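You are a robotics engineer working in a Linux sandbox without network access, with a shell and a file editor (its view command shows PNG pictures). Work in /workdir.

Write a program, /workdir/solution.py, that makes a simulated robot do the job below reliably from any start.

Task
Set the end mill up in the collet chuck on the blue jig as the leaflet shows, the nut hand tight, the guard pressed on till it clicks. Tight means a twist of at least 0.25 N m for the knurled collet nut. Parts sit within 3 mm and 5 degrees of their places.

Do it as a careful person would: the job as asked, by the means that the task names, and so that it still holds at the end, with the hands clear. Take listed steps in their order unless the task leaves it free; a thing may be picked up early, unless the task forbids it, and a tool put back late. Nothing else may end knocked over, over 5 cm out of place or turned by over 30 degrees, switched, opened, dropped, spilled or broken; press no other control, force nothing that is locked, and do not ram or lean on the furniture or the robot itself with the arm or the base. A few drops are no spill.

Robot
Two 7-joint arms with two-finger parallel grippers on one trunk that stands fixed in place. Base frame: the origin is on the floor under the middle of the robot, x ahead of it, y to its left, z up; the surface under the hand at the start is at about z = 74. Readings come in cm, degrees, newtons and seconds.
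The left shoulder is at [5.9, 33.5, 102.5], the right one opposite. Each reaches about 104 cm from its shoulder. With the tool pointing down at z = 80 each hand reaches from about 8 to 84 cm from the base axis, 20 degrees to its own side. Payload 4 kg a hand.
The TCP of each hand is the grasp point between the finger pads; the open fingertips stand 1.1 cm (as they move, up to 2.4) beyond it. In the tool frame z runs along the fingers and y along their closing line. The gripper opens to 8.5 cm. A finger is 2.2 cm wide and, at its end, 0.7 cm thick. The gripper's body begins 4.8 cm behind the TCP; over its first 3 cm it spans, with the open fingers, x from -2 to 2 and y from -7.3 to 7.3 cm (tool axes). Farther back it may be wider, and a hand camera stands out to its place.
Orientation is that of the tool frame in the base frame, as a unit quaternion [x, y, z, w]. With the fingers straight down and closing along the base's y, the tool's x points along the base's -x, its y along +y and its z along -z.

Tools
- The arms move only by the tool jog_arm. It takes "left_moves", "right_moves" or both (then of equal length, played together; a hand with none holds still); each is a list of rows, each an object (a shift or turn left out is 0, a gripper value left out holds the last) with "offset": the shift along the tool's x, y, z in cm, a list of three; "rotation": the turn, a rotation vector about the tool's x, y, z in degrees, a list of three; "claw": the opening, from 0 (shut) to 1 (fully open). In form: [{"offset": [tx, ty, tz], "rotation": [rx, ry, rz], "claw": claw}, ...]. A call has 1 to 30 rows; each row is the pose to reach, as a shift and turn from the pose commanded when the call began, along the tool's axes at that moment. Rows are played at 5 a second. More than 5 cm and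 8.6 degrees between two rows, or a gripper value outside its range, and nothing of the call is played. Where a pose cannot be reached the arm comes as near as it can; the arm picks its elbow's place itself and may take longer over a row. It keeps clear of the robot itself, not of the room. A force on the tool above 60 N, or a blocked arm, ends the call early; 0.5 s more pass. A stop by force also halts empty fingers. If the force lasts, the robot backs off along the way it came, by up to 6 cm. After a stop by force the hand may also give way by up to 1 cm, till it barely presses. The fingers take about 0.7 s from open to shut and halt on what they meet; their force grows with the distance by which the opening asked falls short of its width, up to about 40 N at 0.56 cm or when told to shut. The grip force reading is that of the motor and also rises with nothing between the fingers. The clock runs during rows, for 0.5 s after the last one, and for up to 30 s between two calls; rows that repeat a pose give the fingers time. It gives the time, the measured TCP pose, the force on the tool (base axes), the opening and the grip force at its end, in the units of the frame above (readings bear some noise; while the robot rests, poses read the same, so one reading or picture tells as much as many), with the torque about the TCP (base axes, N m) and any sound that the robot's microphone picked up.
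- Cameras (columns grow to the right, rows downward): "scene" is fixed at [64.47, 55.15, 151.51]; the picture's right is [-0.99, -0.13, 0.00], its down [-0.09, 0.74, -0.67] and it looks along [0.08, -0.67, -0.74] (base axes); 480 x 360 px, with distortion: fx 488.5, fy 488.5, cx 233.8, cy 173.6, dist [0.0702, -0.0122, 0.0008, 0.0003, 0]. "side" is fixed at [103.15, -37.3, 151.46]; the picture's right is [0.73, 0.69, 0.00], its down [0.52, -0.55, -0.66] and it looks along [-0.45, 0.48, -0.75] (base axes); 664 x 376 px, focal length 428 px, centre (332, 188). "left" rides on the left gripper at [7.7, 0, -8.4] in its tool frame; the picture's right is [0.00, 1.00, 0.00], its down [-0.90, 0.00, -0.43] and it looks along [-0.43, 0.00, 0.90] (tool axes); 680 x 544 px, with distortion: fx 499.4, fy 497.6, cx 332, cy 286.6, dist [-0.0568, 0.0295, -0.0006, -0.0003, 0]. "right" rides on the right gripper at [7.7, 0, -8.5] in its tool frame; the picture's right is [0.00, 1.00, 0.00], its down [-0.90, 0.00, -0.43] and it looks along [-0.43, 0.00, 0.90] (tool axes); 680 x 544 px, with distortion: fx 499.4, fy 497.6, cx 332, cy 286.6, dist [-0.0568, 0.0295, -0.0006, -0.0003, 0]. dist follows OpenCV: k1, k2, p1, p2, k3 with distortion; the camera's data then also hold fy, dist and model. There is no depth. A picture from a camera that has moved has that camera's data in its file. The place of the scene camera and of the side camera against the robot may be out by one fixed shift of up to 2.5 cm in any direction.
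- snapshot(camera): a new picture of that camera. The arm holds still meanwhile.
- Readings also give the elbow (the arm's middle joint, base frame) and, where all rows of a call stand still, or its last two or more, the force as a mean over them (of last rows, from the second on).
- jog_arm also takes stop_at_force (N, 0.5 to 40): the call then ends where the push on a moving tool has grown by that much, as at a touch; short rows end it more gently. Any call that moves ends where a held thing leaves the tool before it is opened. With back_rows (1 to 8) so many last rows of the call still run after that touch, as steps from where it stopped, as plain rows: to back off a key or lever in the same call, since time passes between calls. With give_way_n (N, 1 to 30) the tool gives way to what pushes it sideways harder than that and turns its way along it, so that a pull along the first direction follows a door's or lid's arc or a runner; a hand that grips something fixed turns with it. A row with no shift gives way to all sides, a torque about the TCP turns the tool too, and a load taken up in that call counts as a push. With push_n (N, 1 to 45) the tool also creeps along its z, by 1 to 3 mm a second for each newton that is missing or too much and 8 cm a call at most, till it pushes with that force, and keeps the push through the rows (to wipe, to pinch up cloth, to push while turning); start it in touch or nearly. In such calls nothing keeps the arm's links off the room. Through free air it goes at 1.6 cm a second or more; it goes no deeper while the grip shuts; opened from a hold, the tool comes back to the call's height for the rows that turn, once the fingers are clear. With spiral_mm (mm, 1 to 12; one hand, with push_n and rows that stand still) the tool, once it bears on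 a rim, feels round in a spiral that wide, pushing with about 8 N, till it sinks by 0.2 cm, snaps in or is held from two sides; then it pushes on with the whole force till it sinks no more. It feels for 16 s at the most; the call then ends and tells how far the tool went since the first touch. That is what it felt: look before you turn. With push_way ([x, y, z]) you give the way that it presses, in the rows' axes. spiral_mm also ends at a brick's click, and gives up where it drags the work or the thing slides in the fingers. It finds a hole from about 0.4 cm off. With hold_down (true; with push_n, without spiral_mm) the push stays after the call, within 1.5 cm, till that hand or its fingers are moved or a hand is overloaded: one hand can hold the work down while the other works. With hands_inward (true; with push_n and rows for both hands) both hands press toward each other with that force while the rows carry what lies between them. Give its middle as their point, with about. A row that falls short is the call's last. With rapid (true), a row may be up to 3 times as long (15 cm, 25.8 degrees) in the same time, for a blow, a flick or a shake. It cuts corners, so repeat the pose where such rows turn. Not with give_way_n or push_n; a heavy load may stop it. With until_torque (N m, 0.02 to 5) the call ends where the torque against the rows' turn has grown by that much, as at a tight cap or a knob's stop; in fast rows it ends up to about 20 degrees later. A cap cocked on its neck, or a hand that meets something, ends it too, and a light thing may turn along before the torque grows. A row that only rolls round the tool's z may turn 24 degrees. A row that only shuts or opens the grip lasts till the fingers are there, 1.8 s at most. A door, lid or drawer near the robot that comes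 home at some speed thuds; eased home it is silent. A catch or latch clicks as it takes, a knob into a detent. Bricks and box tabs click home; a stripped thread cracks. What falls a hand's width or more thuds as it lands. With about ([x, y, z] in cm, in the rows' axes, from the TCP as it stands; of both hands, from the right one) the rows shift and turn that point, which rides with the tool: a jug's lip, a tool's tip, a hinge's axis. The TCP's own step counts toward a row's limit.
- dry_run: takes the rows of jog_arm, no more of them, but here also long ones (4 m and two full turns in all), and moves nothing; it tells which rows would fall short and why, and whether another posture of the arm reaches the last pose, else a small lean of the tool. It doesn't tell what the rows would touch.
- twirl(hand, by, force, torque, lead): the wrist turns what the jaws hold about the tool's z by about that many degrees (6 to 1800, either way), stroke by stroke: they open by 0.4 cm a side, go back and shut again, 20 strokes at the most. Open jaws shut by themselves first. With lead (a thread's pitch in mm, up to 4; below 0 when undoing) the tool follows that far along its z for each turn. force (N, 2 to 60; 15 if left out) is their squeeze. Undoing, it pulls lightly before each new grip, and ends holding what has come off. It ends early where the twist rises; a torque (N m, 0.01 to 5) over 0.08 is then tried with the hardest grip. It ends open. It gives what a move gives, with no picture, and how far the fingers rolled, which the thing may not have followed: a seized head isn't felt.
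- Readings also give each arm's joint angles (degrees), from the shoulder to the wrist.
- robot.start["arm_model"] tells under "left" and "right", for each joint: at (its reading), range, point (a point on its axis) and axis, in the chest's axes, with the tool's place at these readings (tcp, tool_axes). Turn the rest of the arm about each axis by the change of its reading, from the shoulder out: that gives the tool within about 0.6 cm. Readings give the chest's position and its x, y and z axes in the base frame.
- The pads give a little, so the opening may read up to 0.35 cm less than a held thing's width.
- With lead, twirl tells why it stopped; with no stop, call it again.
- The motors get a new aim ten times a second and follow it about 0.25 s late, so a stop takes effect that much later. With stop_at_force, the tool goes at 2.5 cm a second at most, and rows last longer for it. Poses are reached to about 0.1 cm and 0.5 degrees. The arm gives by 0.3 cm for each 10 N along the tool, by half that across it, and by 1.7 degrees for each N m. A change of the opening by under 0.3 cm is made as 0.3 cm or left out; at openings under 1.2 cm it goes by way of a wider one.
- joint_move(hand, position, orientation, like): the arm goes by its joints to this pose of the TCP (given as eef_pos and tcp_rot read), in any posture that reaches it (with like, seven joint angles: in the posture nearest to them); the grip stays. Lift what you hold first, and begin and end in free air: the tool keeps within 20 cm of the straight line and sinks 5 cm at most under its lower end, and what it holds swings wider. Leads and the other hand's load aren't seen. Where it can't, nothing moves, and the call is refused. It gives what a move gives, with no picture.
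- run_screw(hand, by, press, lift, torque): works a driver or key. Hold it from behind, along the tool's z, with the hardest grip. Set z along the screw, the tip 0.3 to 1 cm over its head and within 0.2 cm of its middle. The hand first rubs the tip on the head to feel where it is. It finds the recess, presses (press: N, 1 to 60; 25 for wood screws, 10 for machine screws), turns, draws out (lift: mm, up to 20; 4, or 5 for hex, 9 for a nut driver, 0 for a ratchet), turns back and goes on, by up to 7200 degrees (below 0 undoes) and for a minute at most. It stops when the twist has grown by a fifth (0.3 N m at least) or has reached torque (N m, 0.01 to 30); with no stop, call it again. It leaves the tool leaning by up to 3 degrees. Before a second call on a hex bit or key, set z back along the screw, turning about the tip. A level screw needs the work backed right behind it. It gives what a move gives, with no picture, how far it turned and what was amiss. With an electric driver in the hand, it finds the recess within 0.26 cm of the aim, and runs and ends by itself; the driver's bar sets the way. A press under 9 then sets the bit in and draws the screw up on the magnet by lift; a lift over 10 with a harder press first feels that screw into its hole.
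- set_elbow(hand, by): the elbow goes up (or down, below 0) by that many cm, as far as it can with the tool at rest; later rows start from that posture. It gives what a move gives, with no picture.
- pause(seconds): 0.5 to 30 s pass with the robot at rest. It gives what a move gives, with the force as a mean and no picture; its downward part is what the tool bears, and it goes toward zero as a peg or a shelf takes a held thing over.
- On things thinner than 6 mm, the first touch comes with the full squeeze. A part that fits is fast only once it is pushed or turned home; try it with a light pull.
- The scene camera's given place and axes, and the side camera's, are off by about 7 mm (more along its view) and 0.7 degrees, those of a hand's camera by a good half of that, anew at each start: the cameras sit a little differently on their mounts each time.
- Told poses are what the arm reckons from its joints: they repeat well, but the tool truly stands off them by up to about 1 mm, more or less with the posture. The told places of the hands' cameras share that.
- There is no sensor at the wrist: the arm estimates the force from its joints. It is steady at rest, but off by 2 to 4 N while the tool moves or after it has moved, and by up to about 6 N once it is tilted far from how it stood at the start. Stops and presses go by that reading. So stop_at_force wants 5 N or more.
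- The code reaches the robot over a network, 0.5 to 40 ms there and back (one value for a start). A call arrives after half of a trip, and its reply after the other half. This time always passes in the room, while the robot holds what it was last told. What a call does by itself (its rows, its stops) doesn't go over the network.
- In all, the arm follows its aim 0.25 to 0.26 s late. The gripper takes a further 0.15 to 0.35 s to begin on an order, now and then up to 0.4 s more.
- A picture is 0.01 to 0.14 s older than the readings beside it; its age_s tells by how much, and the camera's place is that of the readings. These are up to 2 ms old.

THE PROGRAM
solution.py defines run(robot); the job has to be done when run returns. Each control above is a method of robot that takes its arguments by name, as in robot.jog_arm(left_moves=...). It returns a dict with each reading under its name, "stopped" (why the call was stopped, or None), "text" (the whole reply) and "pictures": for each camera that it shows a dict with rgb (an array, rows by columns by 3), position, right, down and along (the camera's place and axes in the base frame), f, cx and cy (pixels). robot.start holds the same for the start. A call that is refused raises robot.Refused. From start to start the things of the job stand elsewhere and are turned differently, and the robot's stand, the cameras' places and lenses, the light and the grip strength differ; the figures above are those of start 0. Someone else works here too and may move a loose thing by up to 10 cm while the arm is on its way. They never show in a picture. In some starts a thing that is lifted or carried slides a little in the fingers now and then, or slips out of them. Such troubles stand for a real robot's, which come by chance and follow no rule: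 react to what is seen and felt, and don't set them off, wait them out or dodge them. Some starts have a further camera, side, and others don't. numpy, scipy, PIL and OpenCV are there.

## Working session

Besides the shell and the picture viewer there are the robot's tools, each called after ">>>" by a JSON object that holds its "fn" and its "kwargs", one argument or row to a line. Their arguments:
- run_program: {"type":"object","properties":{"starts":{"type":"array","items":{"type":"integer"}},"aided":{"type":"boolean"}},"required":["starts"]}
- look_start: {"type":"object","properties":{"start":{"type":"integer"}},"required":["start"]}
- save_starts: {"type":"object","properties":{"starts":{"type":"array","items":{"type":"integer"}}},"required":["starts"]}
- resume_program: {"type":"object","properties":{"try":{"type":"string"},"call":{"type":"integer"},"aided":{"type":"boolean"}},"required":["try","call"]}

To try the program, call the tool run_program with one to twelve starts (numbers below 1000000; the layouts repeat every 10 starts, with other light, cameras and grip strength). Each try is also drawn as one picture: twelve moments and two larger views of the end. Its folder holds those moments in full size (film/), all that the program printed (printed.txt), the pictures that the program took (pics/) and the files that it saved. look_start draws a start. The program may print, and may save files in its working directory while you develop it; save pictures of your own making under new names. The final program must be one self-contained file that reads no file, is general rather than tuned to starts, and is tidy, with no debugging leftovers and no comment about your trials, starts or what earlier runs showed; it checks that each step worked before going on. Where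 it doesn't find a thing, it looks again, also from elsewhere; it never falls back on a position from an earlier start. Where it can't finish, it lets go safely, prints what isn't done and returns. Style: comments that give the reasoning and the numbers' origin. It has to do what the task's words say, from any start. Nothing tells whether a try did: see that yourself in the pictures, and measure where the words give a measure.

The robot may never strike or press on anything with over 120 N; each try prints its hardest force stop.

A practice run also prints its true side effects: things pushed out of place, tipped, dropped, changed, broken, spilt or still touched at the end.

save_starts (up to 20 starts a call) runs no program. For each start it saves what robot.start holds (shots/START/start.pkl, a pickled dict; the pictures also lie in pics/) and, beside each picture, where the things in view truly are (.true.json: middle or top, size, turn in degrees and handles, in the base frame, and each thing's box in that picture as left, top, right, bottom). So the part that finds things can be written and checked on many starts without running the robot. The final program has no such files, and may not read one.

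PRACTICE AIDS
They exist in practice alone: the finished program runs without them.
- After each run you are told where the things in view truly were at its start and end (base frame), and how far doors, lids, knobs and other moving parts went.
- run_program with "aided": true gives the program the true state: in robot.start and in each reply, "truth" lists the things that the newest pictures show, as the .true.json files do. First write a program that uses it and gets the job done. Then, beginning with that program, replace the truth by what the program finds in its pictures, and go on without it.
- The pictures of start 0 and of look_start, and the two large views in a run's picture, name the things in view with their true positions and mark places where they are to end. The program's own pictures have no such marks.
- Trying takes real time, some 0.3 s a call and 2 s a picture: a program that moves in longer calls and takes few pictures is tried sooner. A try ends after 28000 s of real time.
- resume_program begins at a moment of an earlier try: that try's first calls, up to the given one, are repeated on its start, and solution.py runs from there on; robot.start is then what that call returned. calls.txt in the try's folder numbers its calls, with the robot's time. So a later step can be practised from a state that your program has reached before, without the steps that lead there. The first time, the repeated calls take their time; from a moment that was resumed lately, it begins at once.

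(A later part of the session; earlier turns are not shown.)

```bash
cd /workdir && ls && wc -l src/*.py
```

```text
__pycache__
build.sh
dev
kept
lib.py
pics
py
runs
shots
solution.py
src
start0
  114 src/10_head.py
  141 src/20_shapes.py
   65 src/30_things.py
  400 src/40_vision.py
  232 src/50_arm.py
  751 src/60_job.py
 1703 total
```

```bash
cd /workdir && cat src/60_job.py
```

```text
# --------------------------------------------------------------------------- the job

# least: the score that it beats where it is, and falls short of where it isn't; width: what the
# jaws close on; reach: how far below its top the fingers may come, so that they stay clear of its
# rack and of the chuck; lying: the tilts at which it may lie on the table; seat and mouth: how high over
# the jig's foot its top is when in place, and the top of what it has to find (keys, holder, collet,
# mill); rack and slot: where it is kept, and its top's place there.
Part = namedtuple("Part", "name shape least length width reach lying seat mouth rack slot")
PARTS = [Part("holder", HOLDER, 0.36, 12.3, 3.0, 2.65, [76, 90], 14.0, 9.8, "stand", (0, 0, 14.0)),
         Part("collet", COLLET, 0.45, 3.8, 2.0, 1.55, [90], 15.0, 14.0, "block", (-6, 0, 5.2)),
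         Part("mill", MILL, 0.24, 8.9, 1.0, 3.75, [90], 20.1, 15.0, "block", (0, 0, 9.3)),
         Part("nut", NUT, 0.45, 2.6, 4.2, 2.25, [90], 15.85, 20.1, None, None),
         Part("guard", GUARD, 0.42, 3.6, 1.8, 1.9, [90], 20.55, 20.1, "block", (6, 0, 5.0))]
# What stands on the table at the start: its origin's height, and the turn after which it looks the same.
STANDING = [("jig", JIG, 0, 180), ("stand", STAND, 0, 90), ("block", BLOCK, 0, 180), ("nut", NUT, 2.6, 1)]

# Whatever stands on the table, seen or not, is no higher than the holder in its stand.
CLUTTER = Body(Shape([Box((45, -60, 0), (95, 60, 14))]), frame(TABLE * UP))
# Places to look down on; a picture takes in about 45 x 30 cm of the table.
LOOKOUTS = [(67, 14), (67, -14), (57, 0), (78, 0), (58, 32), (58, -32), (78, 30), (78, -30), (87, 24), (87, -24)]
SEEN = 0.6                      # the jig, a rack and the nut score 0.7 to 0.95, anything else 0.5 at most
PLAY = 1.8                      # the jaws come down this much wider than the part
TOUCH = 8                       # a force that tells of a touch: twice the error of the estimate
HOME = 0.45                     # a part that is down reads up to this much short: the arm backs off after a touch
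# The angle between the fingers and the part's downward axis, whether the camera is on the side of
# its foot, and what that way of holding it counts against a plan. The arms don't reach the jig
# with the fingers straight down; the flat angles are for parts that lie.
STYLES = [(25, False, 0), (18, False, 1), (35, False, 2), (50, False, 4), (65, False, 0), (65, True, 2),
          (78, False, 0), (78, True, 2), (90, False, 1), (90, True, 3), (102, False, 5)]

Load = namedtuple("Load", "arm part held origin")   # held: its pose in the tool frame; origin: the tool pose that took it
# tool: the pose at the part; gap: the opening on the way down; heading, tilt, under: how the hand then holds it.
Grip = namedtuple("Grip", "cost arm tool gap held heading tilt under")
Plan = namedtuple("Plan", "cost grip goal")         # goal: the part's pose after


def note(*words):    # DEV
    pass    # DEV
# DEV
# DEV
def pads(part):
    """The middle of the pads' ends in the tool frame, when they hold the part."""
    return UP * (finger_reach(part.width) - 1.07)


def hover(part, seat):
    """The part's pose over its seat, with its foot 2 cm over the mouth."""
    return shifted(seat, (part.mouth + 2 + part.length - part.seat) * UP)


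def grip_on(part, heading, tilt, under=False, depth=None):
    """The tool pose, in the part's frame, that has its axis through the middle of the pads, at a depth below its top."""
    axes = tool_axes(heading, tilt, under)
    depth = part.reach - abs(axes[2]) @ (1.1, 0, 1.07) if depth is None else depth
    return frame(-depth * UP - axes @ pads(part), axes)


class Job:
    def __init__(self, robot):
        self.rig = Rig(robot)
        self.things = {}                # bodies by name, where they were last seen
        self.last_seen = {}             # poses by name: where to look first for what has gone missing
        self.racked = {part.name for part in PARTS}     # the parts that stand where they are kept
        self.placed = []                # the parts that sit in the chuck
        self.laid = Counter()           # how often each has been laid down to be taken afresh
        self.shunned = []               # tool poses that have not worked out
        self.futile = []                # the places at which a part has been sought since one was last held
        self.load = None
        self.calibrated = self.tight = self.clicked = False

    def others(self, *names):
        return [body for name, body in self.things.items() if name not in names]

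    def forget(self, name):
        if name in self.things:
            self.last_seen[name] = self.things.pop(name).pose

    # ----------------------------------------------------------------------- getting about

    def go(self, arm, pose, make_room=True):
        """Travels to a pose over all that is on the table; an idle other hand makes room."""
        def travel():
            load = Body(self.load.part.shape, self.load.held) if self.load and self.load.arm is arm else None
            return arm.travel(pose, [CLUTTER, arm.other.body] + [self.things[name] for name in self.placed], load)

        distance, angle = apart(arm.pose, pose)
        if distance < 0.3 and angle < 1.5:
            return
        taken = distances(apply(pose, arm.body.shape.skin), [arm.other.body]).min() < 4
        if not taken and travel():
            return
        self.check_hold()
        if make_room and not (self.load and self.load.arm is arm.other):
            self.park(arm.other)
            if travel():
                return
            self.check_hold()
        self.shunned.append(pose)
        raise Trouble(f"the {arm.side} arm does not get to {np.round(pose[:3, 3])}")

    def carry(self, pose):
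        """Takes what is held to a pose."""
        self.go(self.load.arm, pose @ inverse(self.load.held))
        self.check_hold()

    def park(self, arm):
        self.go(arm, frame((58, 27 * arm.outward, TABLE + 28), tool_axes(-10 * arm.outward, 25)), make_room=False)

    def look_from(self, arm, pose):
        self.go(arm, pose)
        arm.clear_view()
        return arm.look()

    def post(self, arm):
        """The pose from which a hand watches the chuck from its side, almost level and across the other's view."""
        return viewpoint(self.things["jig"].pose[:3, 3] + 17 * UP, 25, tool_axes(-58 * arm.outward, 50, True))

    def watch(self, arm):
        self.go(arm, self.post(arm))
        arm.clear_view()

    # ----------------------------------------------------------------------- finding

    def survey(self, place):
        """Looks straight down on a place of the table; gives the view."""
        arm = self.rig.left if place[1] > 0 else self.rig.right
        pose = viewpoint(np.r_[place, TABLE], 37, tool_axes(-10 * arm.outward, 28))
        while pose[0, 3] > 70 and arm.strain(pose) > 20:        # what is too far out is seen from nearer by
            pose = shifted(pose, -level(0))
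        view = self.look_from(arm, pose)
        self.take_stock(view)
        return view

    def slant_views(self, target, count):
        """Views down on a point at 45 degrees, from sides that are easy to reach, open and well apart."""
        around, options, views = circle(target[2], 1.5, 0.5, target[:2])[0], [], []
        for arm, heading in itertools.product(self.rig.arms, range(0, 360, 20)):
            pose = viewpoint(target, 30, tool_axes(heading, 20, True))
            cost = arm.strain(pose) + max(-arm.outward * target[1], 0)
            if np.isfinite(cost) and distances(apply(pose, hand_shape(OPEN).skin), self.others()).min() > 2:
                cost += 20 * hidden(around, (pose @ CAMERA)[:3, 3], self.others()).mean()
                options.append((cost, heading, arm, pose))
        options.sort(key=lambda option: option[0])
        while options and len(views) < count:
            _, heading, arm, pose = options.pop(0)
            with contextlib.suppress(Trouble):      # then it is the next best side
                views.append(self.look_from(arm, pose))
                options = [option for option in options if 50 < abs(wrap(option[1] - heading)) < 130]
        return views

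    def take_stock(self, view):
        """Notes the racks and the nut where they show in a view, and the jig if it is not known yet."""
        for name, shape, height, period in STANDING["jig" in self.things:None if "nut" in self.racked else -1]:
            others = self.others(name, *self.stock(name))
            fits = [fit_on_table([view], Body(shape, pose), others)
                    for pose in sweep(view, shape, frame((TABLE + height) * UP), period, others, 3)]
            for pose, score in credible(view, shape, fits, others)[:1]:
                note(name, "surveyed", score, pose)
                # Nobody moves a thing by over 10 cm; what looks like it farther off is something else.
                if score > SEEN and (name not in self.things or apart(pose, self.things[name].pose)[0] < 13):
                    self.set_standing(name, Body(shape, self.right_way_round(view, pose) if name == "block" else pose))

    def right_way_round(self, view, block):
        """The block looks the same from both ends: it lies as it last did or, at first, with the orange guard at its end."""
        ways = [block, turned(block, 180 * UP, block[:3, 3])]
        if "block" in self.last_seen:
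            return min(ways, key=lambda way: apart(way, self.last_seen["block"])[1])
        ends = [view.project(apply(way, (6, 0, 4.5))) for way in ways]
        redness = [np.divide(*cv2.getRectSubPix(view.rgb, (9, 9), (end.real, end.imag)).mean((0, 1))[:2]) for end in ends]
        return ways[int(np.argmax(redness))]

    def stock(self, rack):
        return [part.name for part in PARTS if part.rack == rack and part.name in self.racked]

    def set_standing(self, name, body):
        """Notes where a thing stands; the parts in a rack go with it."""
        for part in PARTS:
            if part.rack == name and part.name in self.racked:
                axes = self.things[part.name].pose[:3, :3] if part.name in self.things else np.eye(3)
                self.things[part.name] = Body(part.shape, frame(apply(body.pose, part.slot), axes))
        self.things[name], self.last_seen[name] = body, body.pose

    def get_bearings(self):
        """Finds the jig, and measures it and the hands' cameras against each other."""
        for number, place in enumerate(LOOKOUTS):
            self.survey(place)
            if number > 0 and "jig" in self.things:
                break
        else:
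            raise Trouble("the jig is not to be seen")
        jig, views = self.things["jig"].pose, []
        for arm in self.rig.arms:
            # Near and far, steep and flat, and with the camera both ways up, so that its errors show.
            for distance, heading, tilt, under in ((20, 30, 25, False), (26, 0, 45, False), (24, 85, 25, True)):
                axes = tool_axes(-heading * arm.outward, tilt, under)
                views.append(self.look_from(arm, viewpoint(jig[:3, 3] + 7 * UP, distance, axes)))
            views.append(self.look_from(arm, self.post(arm)))
        jig, mounts = calibrate(views, jig)
        fits = [scores([view], Body(JIG, jig), [])[0] for view in views]
        note("calibrated", np.array(fits), jig, *[np.r_[m[:3, 3], turn_of(m[:3, :3])] for m in mounts.values()])
        if np.median(fits) < SEEN:
            del self.things["jig"]
            raise Trouble("the cameras do not agree on where the jig is")
        self.things["jig"], self.calibrated = Body(JIG, jig), True
        for arm in self.rig.arms:
            arm.mount = mounts[arm.side]

    def fit(self, views, part, pose, reach, rise=(0, 0)):
        """An upright part's best fit within reach of a pose sideways and within rise (lowest, highest) of its height."""
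        others = self.others(part.name)
        shifts = grid((level(0), reach, 0.1), (level(90), reach, 0.1), (UP, (rise[1] - rise[0]) / 2, 0.1))
        pose, _ = search(views, part.shape, [pose], shifts + np.mean(rise) * UP, others)
        lean = 0.3 if len(views) == 1 else 2        # one view tells little of height and lean
        return refine(views, Body(part.shape, respin(views[0], part.shape, pose, others)), others,
                      [0.2, 0.2, lean / 8, lean, lean, 3], frame(apply(pose, part.shape.middle)))

    def measure(self, view, part, reach):
        """Measures the part anew in a close view, by way of its rack if it is in one."""
        name = part.rack if part.name in self.racked and part.rack else part.name
        shape = self.things[name].shape
        pose, score = fit_on_table([view], self.things[name], self.others(name), reach)
        note(name, "measured", score, pose)
        if score < (0.8 * SEEN if part.name in self.racked else 0.6 * part.least):
            for gone in [name] + self.stock(name):
                self.forget(gone)
            raise Trouble(f"the {name} is no longer where it was")
        self.set_standing(name, Body(shape, pose))
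        if name == part.rack:
            pose, score = self.fit([view], part, self.things[part.name].pose, 0.1)
            note(part.name, "measured", score, pose)
            self.things[part.name] = Body(part.shape, pose)

    def candidates(self, views, part, place, reach):
        """The fits (pose, score) of a part near a place, the best first: loose, or back in its rack."""
        fits = spot(views, part.shape, part.lying, place, reach, self.others())
        if part.rack in self.things:
            slot = frame(apply(self.things[part.rack].pose, part.slot))
            if np.linalg.norm(slot[:2, 3] - place) < 2 * reach:
                fits += [self.fit(views, part, slot, 0.2),      # in its hole, or with its foot in the hole's mouth
                         fit_cocked(views, part.shape, shifted(slot, UP), -part.length, self.others())]
        fits = distinct(part.shape, fits)
        if part.name == "mill":
            # Any straight edge fits half its outline, and either end fits alike: its flutes tell,
            # unless it stands, which it does on its shank.
            ways = [max((pose, flipped(MILL, pose)), key=lambda way: flutes(views, way) + (way[2, 2] > 0.75))
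                    for pose, _ in fits]
            fits = [(way, 0.6 * score * min(flutes(views, way) / 0.1, 1) ** 2) for way, (_, score) in zip(ways, fits)]
        # What the hand has gone for in vain may only look like the part.
        fits = [(pose, score * 0.85 ** sum(np.linalg.norm(apply(pose, part.shape.middle) - at) < 2 for at in self.futile))
                for pose, score in fits]
        fits.sort(key=lambda fit: -fit[1])
        for pose, score in fits[:3]:    # DEV
            note(part.name, "candidate", score, apply(pose, part.shape.middle), pose[:3, 2])
        return fits

    def examine(self, part, point):
        """Looks closely from three sides at what may be the part; gives the best fit there (pose, score)."""
< truncated lines 259-468 >
....pose[2, 3] - grip[2, 3]) * UP))
        arm.move(shifted(grip, over * UP), 1, stop_at_force=TOUCH)
        self.measure(arm.look(), part, 0.4)
        grip = shifted(grip, (self.things[part.name].pose - before)[:3, 3] * (1, 1, 0))
        arm.move(shifted(grip, (over - 1) * UP))
        arm.move(grip, step=0.4, stop_at_force=TOUCH)
        self.forget(part.name)
        self.racked.discard(part.name)
        if apart(arm.pose, grip)[0] > 0.5:
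            self.shunned.append(grip)
            raise Trouble(f"the hand touched something on its way to the {part.name}")
        arm.open(0)
        note(part.name, "gap", arm.gap)
        if abs(arm.gap - part.width) > 0.35:
            arm.open(part.width + PLAY)
            self.shunned.append(grip)
            raise Trouble(f"the jaws missed the {part.name}")
        self.load, self.futile = Load(arm, part, plan.grip.held, arm.pose), []
        if before[2, 2] < 0.9:      # held off its middle it may swing down, so it is turned only where there is room for that
            arm.move(shifted(arm.pose, max(TABLE + 14 + part.length - arm.pose[2, 3], 5) * UP), 2)
            self.check_hold()
        return plan.goal

    def check_hold(self):
        if self.load and self.load.arm.gap < self.load.part.width - 0.45:
            (arm, part, _, _), self.load = self.load, None
            self.last_seen[part.name] = arm.pose
            note(part.name, "slipped", arm.pose)
            raise Trouble(f"the {part.name} slipped out of the fingers")

    # ----------------------------------------------------------------------- placing

    def let_go(self):
        (arm, part, _, _), self.load = self.load, None
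        arm.open(part.width + PLAY)
        self.last_seen[part.name] = arm.pose

    def lower(self, *way, feel=False):
        """Lowers what is held through some poses till it bears; gives how far it is then above the last one."""
        arm, held = self.load.arm, self.load.held
        for pose in way:
            if arm.move(pose @ inverse(held), 0.25, stop_at_force=TOUCH)["stopped"]:
                break
        self.check_hold()
        note(self.load.part.name, "lowered", arm.pose @ held, "to go", (arm.pose @ held - way[-1])[:3, 3], arm.read("ft_force"))
        if feel and (arm.pose @ held - way[-1])[2, 3] > 1.15:       # higher than the keys stand: it is on a rim
            arm.play([arm.pose] * 3, push_n=TOUCH, spiral_mm=4, push_way=(-arm.pose[2, :3]).tolist())
            self.check_hold()
            note(self.load.part.name, "felt", arm.pose @ held, "to go", (arm.pose @ held - way[-1])[:3, 3], arm.read("ft_force"))
        return (arm.pose @ held - way[-1])[2, 3]

    def set_down(self, pose):
        self.carry(shifted(pose, (self.load.part.length + 1) * UP))
        self.lower(pose, feel=pose[2, 2] > 0.9)
        self.let_go()

    def lay_down(self, goal):
        _, part, held, _ = self.load
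        skin = np.vstack([part.shape.skin, apply(inverse(held), hand_shape(part.width).skin)])
        self.set_down(shifted(goal, (TABLE + 0.15 - apply(goal, skin)[:, 2].min()) * UP))
        self.laid[part.name] += 1

    def put_back(self):
        """Takes a part that is still in the fingers back to where it came from."""
        if self.load:
            self.rig.call("pause", seconds=0.5)
            self.check_hold()
            arm, part, held, origin = self.load
            home = self.last_seen[part.name]
            # If it has swung too far to be set down as it was, the hand at least goes back as it came.
            self.set_down(home if np.isfinite(self.awkwardness(arm, part, home @ inverse(held))) else origin @ held)

    def chuck_views(self, arm, hiding):
        """Both hands' views of the chuck, each set right by the jig in it."""
        return [register(each.look(), self.things["jig"], self.others("jig") + hiding) for each in (arm, arm.other)]

    def sight(self):
        """Measures how the part lies in the fingers, where it may have slid or swung."""
        arm, part, held, _ = self.load
        views = self.chuck_views(arm, [Body(part.shape, arm.pose @ held)])
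        tool, others = views[0].hands[0].pose, self.others()
        # The flat jaws keep its axis in the plane between them.
        held = turned(held, swing_to(held[:3, 2], held[:3, 2] * (1, 0, 1)), pads(part))
        pose = tool @ shifted(held, (0, -held[1, 3], 0))
        across, axis = np.cross(tool[:3, 1], pose[:3, 2]), pose[:3, 2]
        about = frame(apply(tool, pads(part)), np.column_stack([across, tool[:3, 1], axis]))
        for swing, slide in ((12, 1.2), (60, 2.4)):
            poses = [turned(pose, turn * tool[:3, 1], about[:3, 3]) for turn in steps(swing, 1.5)]
            found, _ = search(views, part.shape, poses, grid((axis, slide, 0.1), (across, slide / 2, 0.1)), others)
            found, score = refine(views, Body(part.shape, respin(views[0], part.shape, found, others, 12)), others,
                                  [0.3, 0.04, 0.3, 0.3, 3, 0.01], about)
            note(part.name, "held", score, found, apply(found, -part.length * UP), "expected", apply(pose, -part.length * UP))
            if score > max(part.least, 0.35):
                self.load = self.load._replace(held=inverse(arm.pose) @ found)
                return
        raise Trouble(f"the {part.name} is not to be made out in the fingers")

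    def line_up(self, seat):
        """Brings what is held upright over the chuck by sight; gives the seat to go for."""
        arm, part, _, _ = self.load

        def cost(pose, watched):
            return self.awkwardness(arm, part, shifted(pose, 0.7 * UP) @ inverse(self.load.held), watched=watched)

        for _ in range(6):
            self.carry(hover(part, seat))
            self.watch(arm.other)
            self.check_hold()
            self.sight()
            if not np.isfinite(cost(seat, False)):      # it has swung: the hand has to come from another side
                _, _, seat = min(self.seatings(part), key=lambda seating: seating[0] + cost(seating[2], True))
            if not np.isfinite(cost(seat, False)):
                break
            pose, goal = arm.pose @ self.load.held, hover(part, seat)
            if np.linalg.norm((pose - goal)[:3, 3] / (0.4, 0.4, 1)) < 1 and apart(pose, goal)[1] < 4:
                return seat
        raise Trouble(f"the {part.name} hangs askew in the fingers")

    def find_keys(self, end, short):
        """Tries the holder at other turns, as its slots take the keys only within 1.5 degrees; leaves it at the best."""
        def lower_at(spin):
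            spun = end @ frame(axes=rotation(spin * UP))
            self.load.arm.move(shifted(spun, 1.6 * UP) @ inverse(self.load.held))
            return self.lower(spun)

        shorts = {0: short}
        for spin in (2.5, -2.5, 5, -5):
            shorts[spin] = lower_at(spin)
            if shorts[spin] < HOME:
                return
        lower_at(min(shorts, key=shorts.get))

    def insert(self, seat):
        """Carries what is held over the chuck and lowers it in."""
        arm, part, _, _ = self.load
        for misses in range(8):
            seat = self.line_up(seat)
            # The collet goes in deeper than the fingers can follow; it drops the rest.
            end = shifted(seat, (0.7 if part.name == "collet" else -0.1) * UP)
            # The way halts just before the mouth and the seat, so that the arm meets them on its aim.
            # The narrowest mouth, the collet's, takes the mill from 0.13 cm off, which is about as well
            # as it is seen. Feeling round may wring a part from the fingers, so looking again comes first.
            short = self.lower(shifted(hover(part, seat), -1.5 * UP), shifted(end, 1.6 * UP), end, feel=misses > 1)
            on_keys = part.name == "holder" and HOME <= short < 1.6
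            if on_keys:
                self.find_keys(end, short)
            if on_keys or short < HOME:
                return self.let_go()
            arm.move(shifted(arm.pose, (hover(part, seat)[2, 3] - end[2, 3] - short) * UP), 1.5)
        self.shunned.append(arm.pose)
        raise Trouble(f"the {part.name} does not go in")

    def inspect(self, arm, part, sunk=0.0, over=0.28):
        """Looks for the part in the chuck from two sides, notes it if it is there, and tells whether it sits right."""
        seat = shifted(self.seat(part), -sunk * UP)
        self.go(arm, viewpoint(seat[:3, 3] - UP, 21, tool_axes(-25 * arm.outward, 55)))
        self.watch(arm.other)
        arm.clear_view()
        views = self.chuck_views(arm, [Body(part.shape, seat)])
        pose, score = self.fit(views, part, seat, 0.4, (-0.6, 4))
        if score < part.least and part.name == "nut":           # it may hang on the mill's tip like a hat
            hanging = shifted(self.things["jig"].pose, (part.mouth + 0.2) * UP)
            pose, score = fit_cocked(views, NUT, hanging, -part.length / 2, self.others("nut"))
        off = pose[:3, 3] - seat[:3, 3]
        note(part.name, "inspected", score, pose, off)
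        if score < part.least:
            return False
        self.things[part.name] = Body(part.shape, pose)
        # The task allows 0.3 cm and 5 degrees. Sideways, a part that is down is held by its bore.
        right = -0.28 < off[2] < over and pose[2, 2] > np.cos(np.radians(4))
        if right and part.name not in self.placed:
            self.placed.append(part.name)
        return right

    def install(self, part):
        self.futile.append(apply(self.things[part.name].pose, part.shape.middle))
        plan = self.plan(part)
        if plan is None:
            return self.nudge(part)
        goal = self.pick(part, plan)
        arm = self.load.arm
        if goal[2, 2] < 0.9:
            return self.lay_down(goal)
        self.insert(goal)
        if not self.inspect(arm, part):
            raise Trouble(f"the {part.name} does not sit right")

    def tighten(self, nut):
        """Screws the nut down in quarter turns about its own axis, till it resists."""
        arm, seat = self.rig.right, shifted(self.seat(nut), -0.3 * UP)
        gone = firm = 0

        def grip(heading, sink=0.0):
            return shifted(frame(seat[:3, 3]) @ grip_on(nut, heading, 28), -sink * UP)

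        self.watch(arm.other)
        self.go(arm, shifted(grip(30), 9 * UP))
        arm.open(nut.width + 1.4)
        if arm.move(grip(30), 0.5, stop_at_force=TOUCH)["stopped"]:
            raise Trouble("the hand touched something on its way to the nut")
        # It is down after three turns: twelve strokes. A weak grip may then slip without the twist
        # being felt; the pads hold about 0.02 N m for each newton, so from 13 N on that is tight too.
        for _ in range(24):
            arm.move(grip(75))
            arm.open(0)
            squeeze = float(arm.read("gripper_force"))
            if abs(arm.gap - nut.width) > 0.35 or squeeze < 13:
                arm.open(nut.width + 1.4)
                raise Trouble("the jaws do not hold the nut")
            # The twist is estimated from the joints, to within 0.25 N m; so twice the twist needed
            # is asked for, if the grip is up to that. The thread draws 0.15 cm in a turn.
            reply = arm.play([grip(75 - turn, 0.15 * turn / 360) for turn in range(6, 91, 6)],
                             until_torque=np.clip(squeeze / 65, 0.35, 0.5))
            gone += 75 - heading_of(arm.pose[:3, 2])
            firm += gone > 1080 and "torque" in (reply["stopped"] or "")
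            note("stroke", gone, bool(reply["stopped"]), heading_of(arm.pose[:3, 2]), arm.read("moment")[2], arm.gap, squeeze, arm.read("ft_force"))
            arm.open(nut.width + 1.4)
            if firm == 3:
                break
        arm.move(grip(30))
        # Its thread has drawn it down by 0.45 cm, or it has only jammed on top.
        self.tight = self.inspect(arm, nut, 0.45, 0.15)
        if not self.tight:
            raise Trouble("the nut has not come tight")
        self.rig.clicks = 0             # the next one is the guard's

    def press(self, guard):
        """Presses on the guard with the shut fingertips, harder each time, till it clicks."""
        arm, top, axes = self.rig.right, self.things["guard"].pose[:3, 3], tool_axes(25, 25)
        touch = frame(top - axes @ (-0.8, 0, finger_reach(0)), axes)        # the tips' lower edge on its middle
        self.go(arm, shifted(touch, 3 * UP))
        arm.open(0)
        for force in (20, 27, 34):      # push fits take 6 to 30 N
            arm.move(shifted(touch, 0.6 * UP))
            arm.move(shifted(touch, -1.8 * UP), 0.15, stop_at_force=force)
            note("guard", "pressed", arm.pose[:3, 3] - touch[:3, 3], arm.read("ft_force"))
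            if self.rig.clicks:
                break
        arm.move(shifted(touch, 3 * UP))
        self.clicked = self.inspect(arm, guard) and self.rig.clicks > 0
        if not self.clicked:
            raise Trouble("the guard has not clicked home")

    def steps_left(self):
        """What is still to do, in the leaflet's order: each step in words, how often it may fail, and the means to it."""
        if not self.calibrated:
            yield "find the jig", 3, self.get_bearings
        for part in PARTS:
            if part.name not in self.things:
                yield f"find the {part.name}", 4, functools.partial(self.locate, part)
            if part.name not in self.placed:
                yield f"put the {part.name} in place", 12, functools.partial(self.install, part)
            if part.name == "nut" and not self.tight:
                yield "tighten the nut", 4, functools.partial(self.tighten, part)
            if part.name == "guard" and not self.clicked:
                yield "press the guard on", 3, functools.partial(self.press, part)


def attempt(words, *acts):
    """Does the acts in turn; tells whether they worked out, and prints why if not."""
    try:
        for act in acts:
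            act()
    except (Trouble, ValueError, LookupError) as trouble:       # a fit to a picture that shows nothing fails so
        note("" if isinstance(trouble, Trouble) else __import__("traceback").format_exc())
        print(f"To {words}: {trouble}.")
        return False
    return True


def run(robot):
    job, setbacks = Job(robot), Counter()
    for _ in range(80):                 # without a mishap it takes eight steps
        words, patience, act = next(job.steps_left(), (None, 0, None))
        if setbacks[words] >= patience:
            break
        setbacks[words] += not attempt(words, job.put_back, act)
    attempt("put down what is held", job.put_back)
    if job.load:
        job.let_go()
    for arm in job.rig.arms:
        attempt("clear the hands", functools.partial(job.park, arm))
    left = [words for words, _, _ in job.steps_left()]
    print("Not done: " + ", ".join(left) + "." if left else "Done.")
```

```bash
cd /workdir && sed -n 256,472p src/60_job.py
```

```text
    def examine(self, part, point):
        """Looks closely from three sides at what may be the part; gives the best fit there (pose, score)."""
        views = [self.survey(point[:2])] + self.slant_views(point, 2)
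        pose, score = (self.candidates(views, part, point[:2], 2) or [(frame(point), 0)])[0]
        ways = [pose, flipped(part.shape, pose)]
        if part.name == "collet":
            pose = max(ways, key=lambda way: way[2, 2])
        elif part.name in ("nut", "guard"):         # their ends differ only in the holes
            pose, _ = max((fit_on_table(views, Body(part.shape, way), self.others(), 0.2) for way in ways),
                          key=lambda fit: fit[1])
        return pose, score

    def locate(self, part):
        """Looks for the part, first where it went missing and then all over the table."""
        places = np.array(LOOKOUTS, float)
        if part.name in self.last_seen:
            last = self.last_seen[part.name][:2, 3]
            if np.linalg.norm(last - self.things["jig"].pose[:2, 3]) < 4:
                self.inspect(self.rig.right, part)
            places = [np.clip(last, (56, -40), (78, 40)), *sorted(places, key=lambda at: np.linalg.norm(at - last))]
        best, merit, examined = None, 0, []
        # Shiny metal mirrors the wood and may score poorly: the longer nothing better turns up, the less is asked.
        for place, enough in zip(places, np.linspace(1.15, 0.75, len(places)) * part.least):
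            if part.name in self.things:
                return
            view = self.survey(place)
            if part.name in self.racked:
                continue
            views = [view] + self.slant_views(np.r_[place, TABLE + 2], 1)
            for pose, score in self.candidates(views, part, place, 12)[:3]:
                point = apply(pose, part.shape.middle)
                if merit < enough and score > 0.7 * part.least and all(np.linalg.norm(point - seen) > 2 for seen in examined):
                    examined.append(point)
                    with contextlib.suppress(Trouble):          # out of reach: then it is not worth knowing
                        best, merit = max((best, merit), self.examine(part, point), key=lambda fit: fit[1])
            if merit > enough:
                self.things[part.name] = Body(part.shape, best)
                if part.rack in self.things and apart(frame(apply(self.things[part.rack].pose, part.slot)), best)[0] < 0.5:
                    self.racked.add(part.name)
                note(part.name, "found", merit, best, apply(best, part.shape.middle), part.name in self.racked)
        if part.name not in self.things:
            self.racked.discard(part.name)          # the next search is for the part by itself
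            raise Trouble(f"the {part.name} is not to be seen")

    # ----------------------------------------------------------------------- planning

    def seat(self, part):
        """The part's pose in the chuck. Tapers and bores keep all parts on the jig's axis."""
        return shifted(self.things["jig"].pose, part.seat * UP)

    def awkwardness(self, arm, part, tool, gap=None, watched=False):
        """Hard postures and little room on the way down to a tool pose; inf where it can't be done."""
        cost, gap = arm.strain(tool), part.width + PLAY if gap is None else gap
        if np.isfinite(cost):
            carrying = max(10, TABLE + 20 + part.length * (gap > 0) - tool[2, 3])
            cost += arm.strain(shifted(tool, carrying * UP)) + (wrap(heading_of(tool[:3, 2]) + 25 * arm.outward) / 70) ** 2
            cost += sum(6 for pose in self.shunned if apart(pose, tool)[1] < 25 and np.linalg.norm((pose - tool)[:2, 3]) < 3)
            points = np.vstack([apply(shifted(tool, rise * UP), hand_shape(gap).skin) for rise in (0, 2, 5, 9, 14, 19)])
            rooms = [distances(points, [body]).min() for body in self.others(part.name)]
            if watched:
                rooms.append(distances(points, [Body(hand_shape(OPEN), self.post(arm.other))]).min() - 4)
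            cost += sum(2 / room if room > 0.1 else np.inf for room in rooms)
        return cost

    def grips(self, part, pose, styles, skew):
        """The ways to take a part at a pose. With a skew the jaws come at it aslant, and turn it by that much as they close."""
        others, gap = self.others(part.name), part.width + PLAY + 2.5 * abs(np.tan(np.radians(skew)))
        skin = np.vstack([hand_shape(part.width).skin, hand_shape(gap).skin])
        lowest = heading_of(-pose[2, :3]) if abs(pose[2, 2]) < 0.99 else 0      # the side it lies on
        floor = ground(apply(pose, [part.shape.middle]), others)[0]
        floor += 0.15 if floor == TABLE else 0.3        # the margins with which their heights are known
        for (tilt, under, cost, *depth), turn in itertools.product(styles, range(0, 360, 10)):
            tool = pose @ grip_on(part, lowest + turn, tilt, under, *depth)
            # The hand must not be too flat, nor the jaws so far from level that one passes over the part.
            if tool[2, 2] > -0.67 or abs(tool[2, 1]) > 0.11 * part.width:
                continue
            short = max(floor - apply(tool, skin)[:, 2].min(), 0)       # what it rests on keeps the fingers this much higher
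            tool = shifted(tool, short * UP)
            tool, held = turned(tool, skew * UP, apply(tool, pads(part))), inverse(tool) @ pose
            if short > 1.2 or skew and distances(apply(tool @ held, part.shape.skin), others).min() < 0.2:
                continue
            for arm in self.rig.arms:
                across = max(-arm.outward * pose[1, 3], 0)
                if across < 12:
                    total = cost + self.awkwardness(arm, part, tool, gap) + (short / 0.3) ** 2 + (tool[2, 1] / 0.2) ** 2 + across
                    if np.isfinite(total):
                        yield Grip(total, arm, tool, gap, held, lowest + turn, tilt, under)

    def seatings(self, part, heading=0):
        """The turns about the chuck's axis at which the part may be set in: what each counts, its angle and the pose."""
        # The holder's slots have to face the keys; failing that it is stood on them and taken afresh.
        keyed, seat = part.name == "holder", self.seat(part)
        for cost, spin in [(30 * keyed, bearing - heading) for bearing in range(0, 360, 10)] + [(0, 90), (0, 270)] * keyed:
            yield cost, spin, seat @ frame(axes=rotation(spin * UP))

    def plans_to_seat(self, part, pose, skew):
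        @functools.lru_cache(maxsize=None)
        def at_seat(arm, *style):
            return self.awkwardness(arm, part, shifted(self.seat(part), 0.7 * UP) @ grip_on(part, *style), watched=True)

        for grip in self.grips(part, pose, STYLES, skew):
            for extra, spin, goal in self.seatings(part, grip.heading):
                there = at_seat(grip.arm, round(grip.heading + spin) % 360, grip.tilt, grip.under)
                yield Plan(grip.cost + extra + there, grip, goal)

    def plans_to_lay(self, part, pose, skew):
        """For a part on its head, or one that lies badly: it is laid down in the open, to be taken afresh."""
        detour = 12 + 50 * self.laid[part.name]     # doing so again is a last resort
        depths = [1.5] if part.name == "holder" else {1.0, part.length / 2, part.length - 1.0}
        styles = itertools.product((45, 65, 90, 115, 135), (False, True), [0], depths)
        for grip in sorted(self.grips(part, pose, styles, skew), key=lambda grip: grip.cost)[:8]:
            near = np.array([57, 16 * grip.arm.outward, TABLE + 1])
            spots = near + grid((level(0), 2, 2), (level(90), 16, 2))
            merit = np.minimum(distances(spots, self.others(part.name)), 10) - 0.1 * np.linalg.norm(spots - near, axis=1)
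            for bearing in range(0, 360, 30):
                goal = (frame(spots[merit.argmax()] * (1, 1, 0), rotation(bearing * UP)) @ resting(part.shape, part.lying[0])
                        @ frame(axes=rotation(-grip.heading * UP)))
                # With its top toward the robot it is easiest to take.
                there = self.awkwardness(grip.arm, part, goal @ inverse(grip.held)) + (wrap(bearing - 180) / 90) ** 2
                yield Plan(detour + grip.cost + there, grip, goal)

    def plan(self, part):
        """The easiest way to take the part and set it in, or to lay it down better; None if there is no way."""
        pose = self.things[part.name].pose
        ways = [pose]
        if part.name == "collet" and abs(pose[2, 2]) < 0.9:     # either end may go on top
            ways.append(flipped(part.shape, pose))
        # Far out the hand can only lean away from the robot, and so can't get square to all that lies there.
        for skews in ([0], [-20, 20], [-35, 35], [-50, 50])[:4 if abs(pose[2, 2]) < 0.3 else 1]:
            plans = [(plan, way) for way, skew in itertools.product(ways, skews)
                     for plan in (*self.plans_to_seat(part, way, skew), *self.plans_to_lay(part, way, skew))
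                     if np.isfinite(plan.cost)]
            if plans:
                best, way = min(plans, key=lambda pair: pair[0].cost)
                self.things[part.name] = Body(part.shape, way)
                note("plan", best.cost, skews, best.grip.arm.side, heading_of(best.grip.tool[:3, 2]), best.grip.tool, "then", best.goal @ inverse(best.grip.held))
                return best
        return None

    def openings(self, part):
        """The shifts that would bring a part into the open, the best first."""
        pose, others, options = self.things[part.name].pose, self.others(part.name), []
        skin, axis = apply(pose, part.shape.skin), pose[:3, 2]
        # The middles of the two fingers, for each level line across the part on which they might close.
        lines = np.array([level(heading) for heading in range(0, 180, 10) if abs(level(heading) @ axis) < 0.1])
        jaws = skin.mean(0) + (part.width + PLAY + 1.4) / 2 * np.array([lines, -lines])
        touching = min(distances(skin, others).min(), 0) - 0.15     # it may seem sunk in what it rests on
        for shift in (length * level(heading) for length in (3, 5, 8, 12) for heading in range(0, 360, 10)):
            free = min(distances(skin + share * shift, others).min() for share in np.linspace(0.1, 1, 10)) > touching
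            if free and (skin + shift)[:, 0].min() > TABLE_FRONT + 5:
                room = distances((jaws + shift).reshape(-1, 3), others).reshape(2, -1).min(0).max()
                # Room for the jaws counts most, and being near enough for the hand to come from any side;
                # then a short push, and along its axis, so that it does not roll on.
                far, rolling = max((skin + shift)[:, 0].mean() - 70, 0), abs(np.cross(unit(shift), axis)[2])
                options.append((far - 6 * min(room, 2.5) + np.linalg.norm(shift) / 4 + 2 * rolling, shift))
        return [shift for _, shift in sorted(options, key=lambda option: option[0])]

    def pushes(self, part, shift):
        """The ways to push a part by a shift with the shut fingertips: their cost, the arm, its first and last pose."""
        body, tips, way = self.things[part.name], hand_shape(0).skin, unit(shift)
        skin = apply(body.pose, part.shape.skin)
        for heading, tilt, aside in itertools.product(steps(150, 15), (15, 35, 53), steps(1.4, 0.7)):
            axes = tool_axes(heading, tilt)
            first = frame(skin.mean(0) + aside * np.cross(UP, way) - finger_reach(0) * axes[:, 2], axes)
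            first = shifted(first, (skin[:, 2].min() + 0.3 - apply(first, tips)[:, 2].min()) * UP)
            if distances(apply(first, tips), [body]).min() > -0.15:         # they would slip past it
                continue
            while distances(apply(first, tips), [body]).min() < 0.4:
                first = shifted(first, -0.3 * way)
            if any(np.linalg.norm((pose - first)[:3, 3]) < 1.5 for pose in self.shunned):
                continue
            arm = self.rig.left if first[1, 3] > 0 else self.rig.right
            stops = [shifted(first, share * (shift + 0.5 * way)) for share in (0, 0.33, 0.67, 1)]
            costs = list(itertools.takewhile(np.isfinite, (self.awkwardness(arm, part, stop, 0) for stop in stops)))
            if len(costs) == len(stops):
                yield max(costs) + 3 * abs(aside) + tilt / 5, arm, first, stops[-1]

    # ----------------------------------------------------------------------- picking

    def nudge(self, part):
        """Pushes a part that the jaws can't get round out into the open, to be looked for afresh."""
        pushes = next(filter(None, (list(self.pushes(part, shift)) for shift in self.openings(part))), None)
        self.forget(part.name)
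        self.racked.discard(part.name)
        if not pushes:
            raise Trouble(f"there is no room to take the {part.name}")
        _, arm, first, last = min(pushes, key=lambda push: push[0])
        note(part.name, "nudge", first, last)
        self.go(arm, shifted(first, 14 * UP))
        arm.open(0)
        self.shunned.append(first)      # if it has to be pushed again, then from another place
        for pose in (first, last):
            if arm.move(pose, 0.5, stop_at_force=TOUCH)["stopped"]:
                break
        self.last_seen[part.name] = arm.pose
        arm.move(shifted(arm.pose, 0.5 * unit(first[:3, 3] - last[:3, 3])))

    def pick(self, part, plan):
        """Takes the part; gives the pose that it is bound for."""
        arm, grip = plan.grip.arm, plan.grip.tool
        self.watch(arm.other)
        view = self.look_from(arm, shifted(grip, max(12, TABLE + 17 - grip[2, 3]) * UP))
        self.take_stock(view)
        self.measure(view, part, 1.5 if part.name in self.racked else 0.5)
        plan = self.plan(part)
        if plan is None:
            raise Trouble(f"there is less room round the {part.name} than it seemed")
        arm, grip, before = plan.grip.arm, plan.grip.tool, self.things[part.name].pose
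        # The fingers stop a little over its highest point for a last look: someone may have moved it.
        over = max(apply(before, part.shape.skin)[:, 2].max() + 2 - apply(grip, hand_shape(part.width).skin)[:, 2].min(), 3)
        arm.open(plan.grip.gap)
        self.go(arm, shifted(grip, max(over, arm.pose[2, 3] - grip[2, 3]) * UP))
        arm.move(shifted(grip, over * UP), 1, stop_at_force=TOUCH)
        self.measure(arm.look(), part, 0.4)
        grip = shifted(grip, (self.things[part.name].pose - before)[:3, 3] * (1, 1, 0))
        arm.move(shifted(grip, (over - 1) * UP))
```

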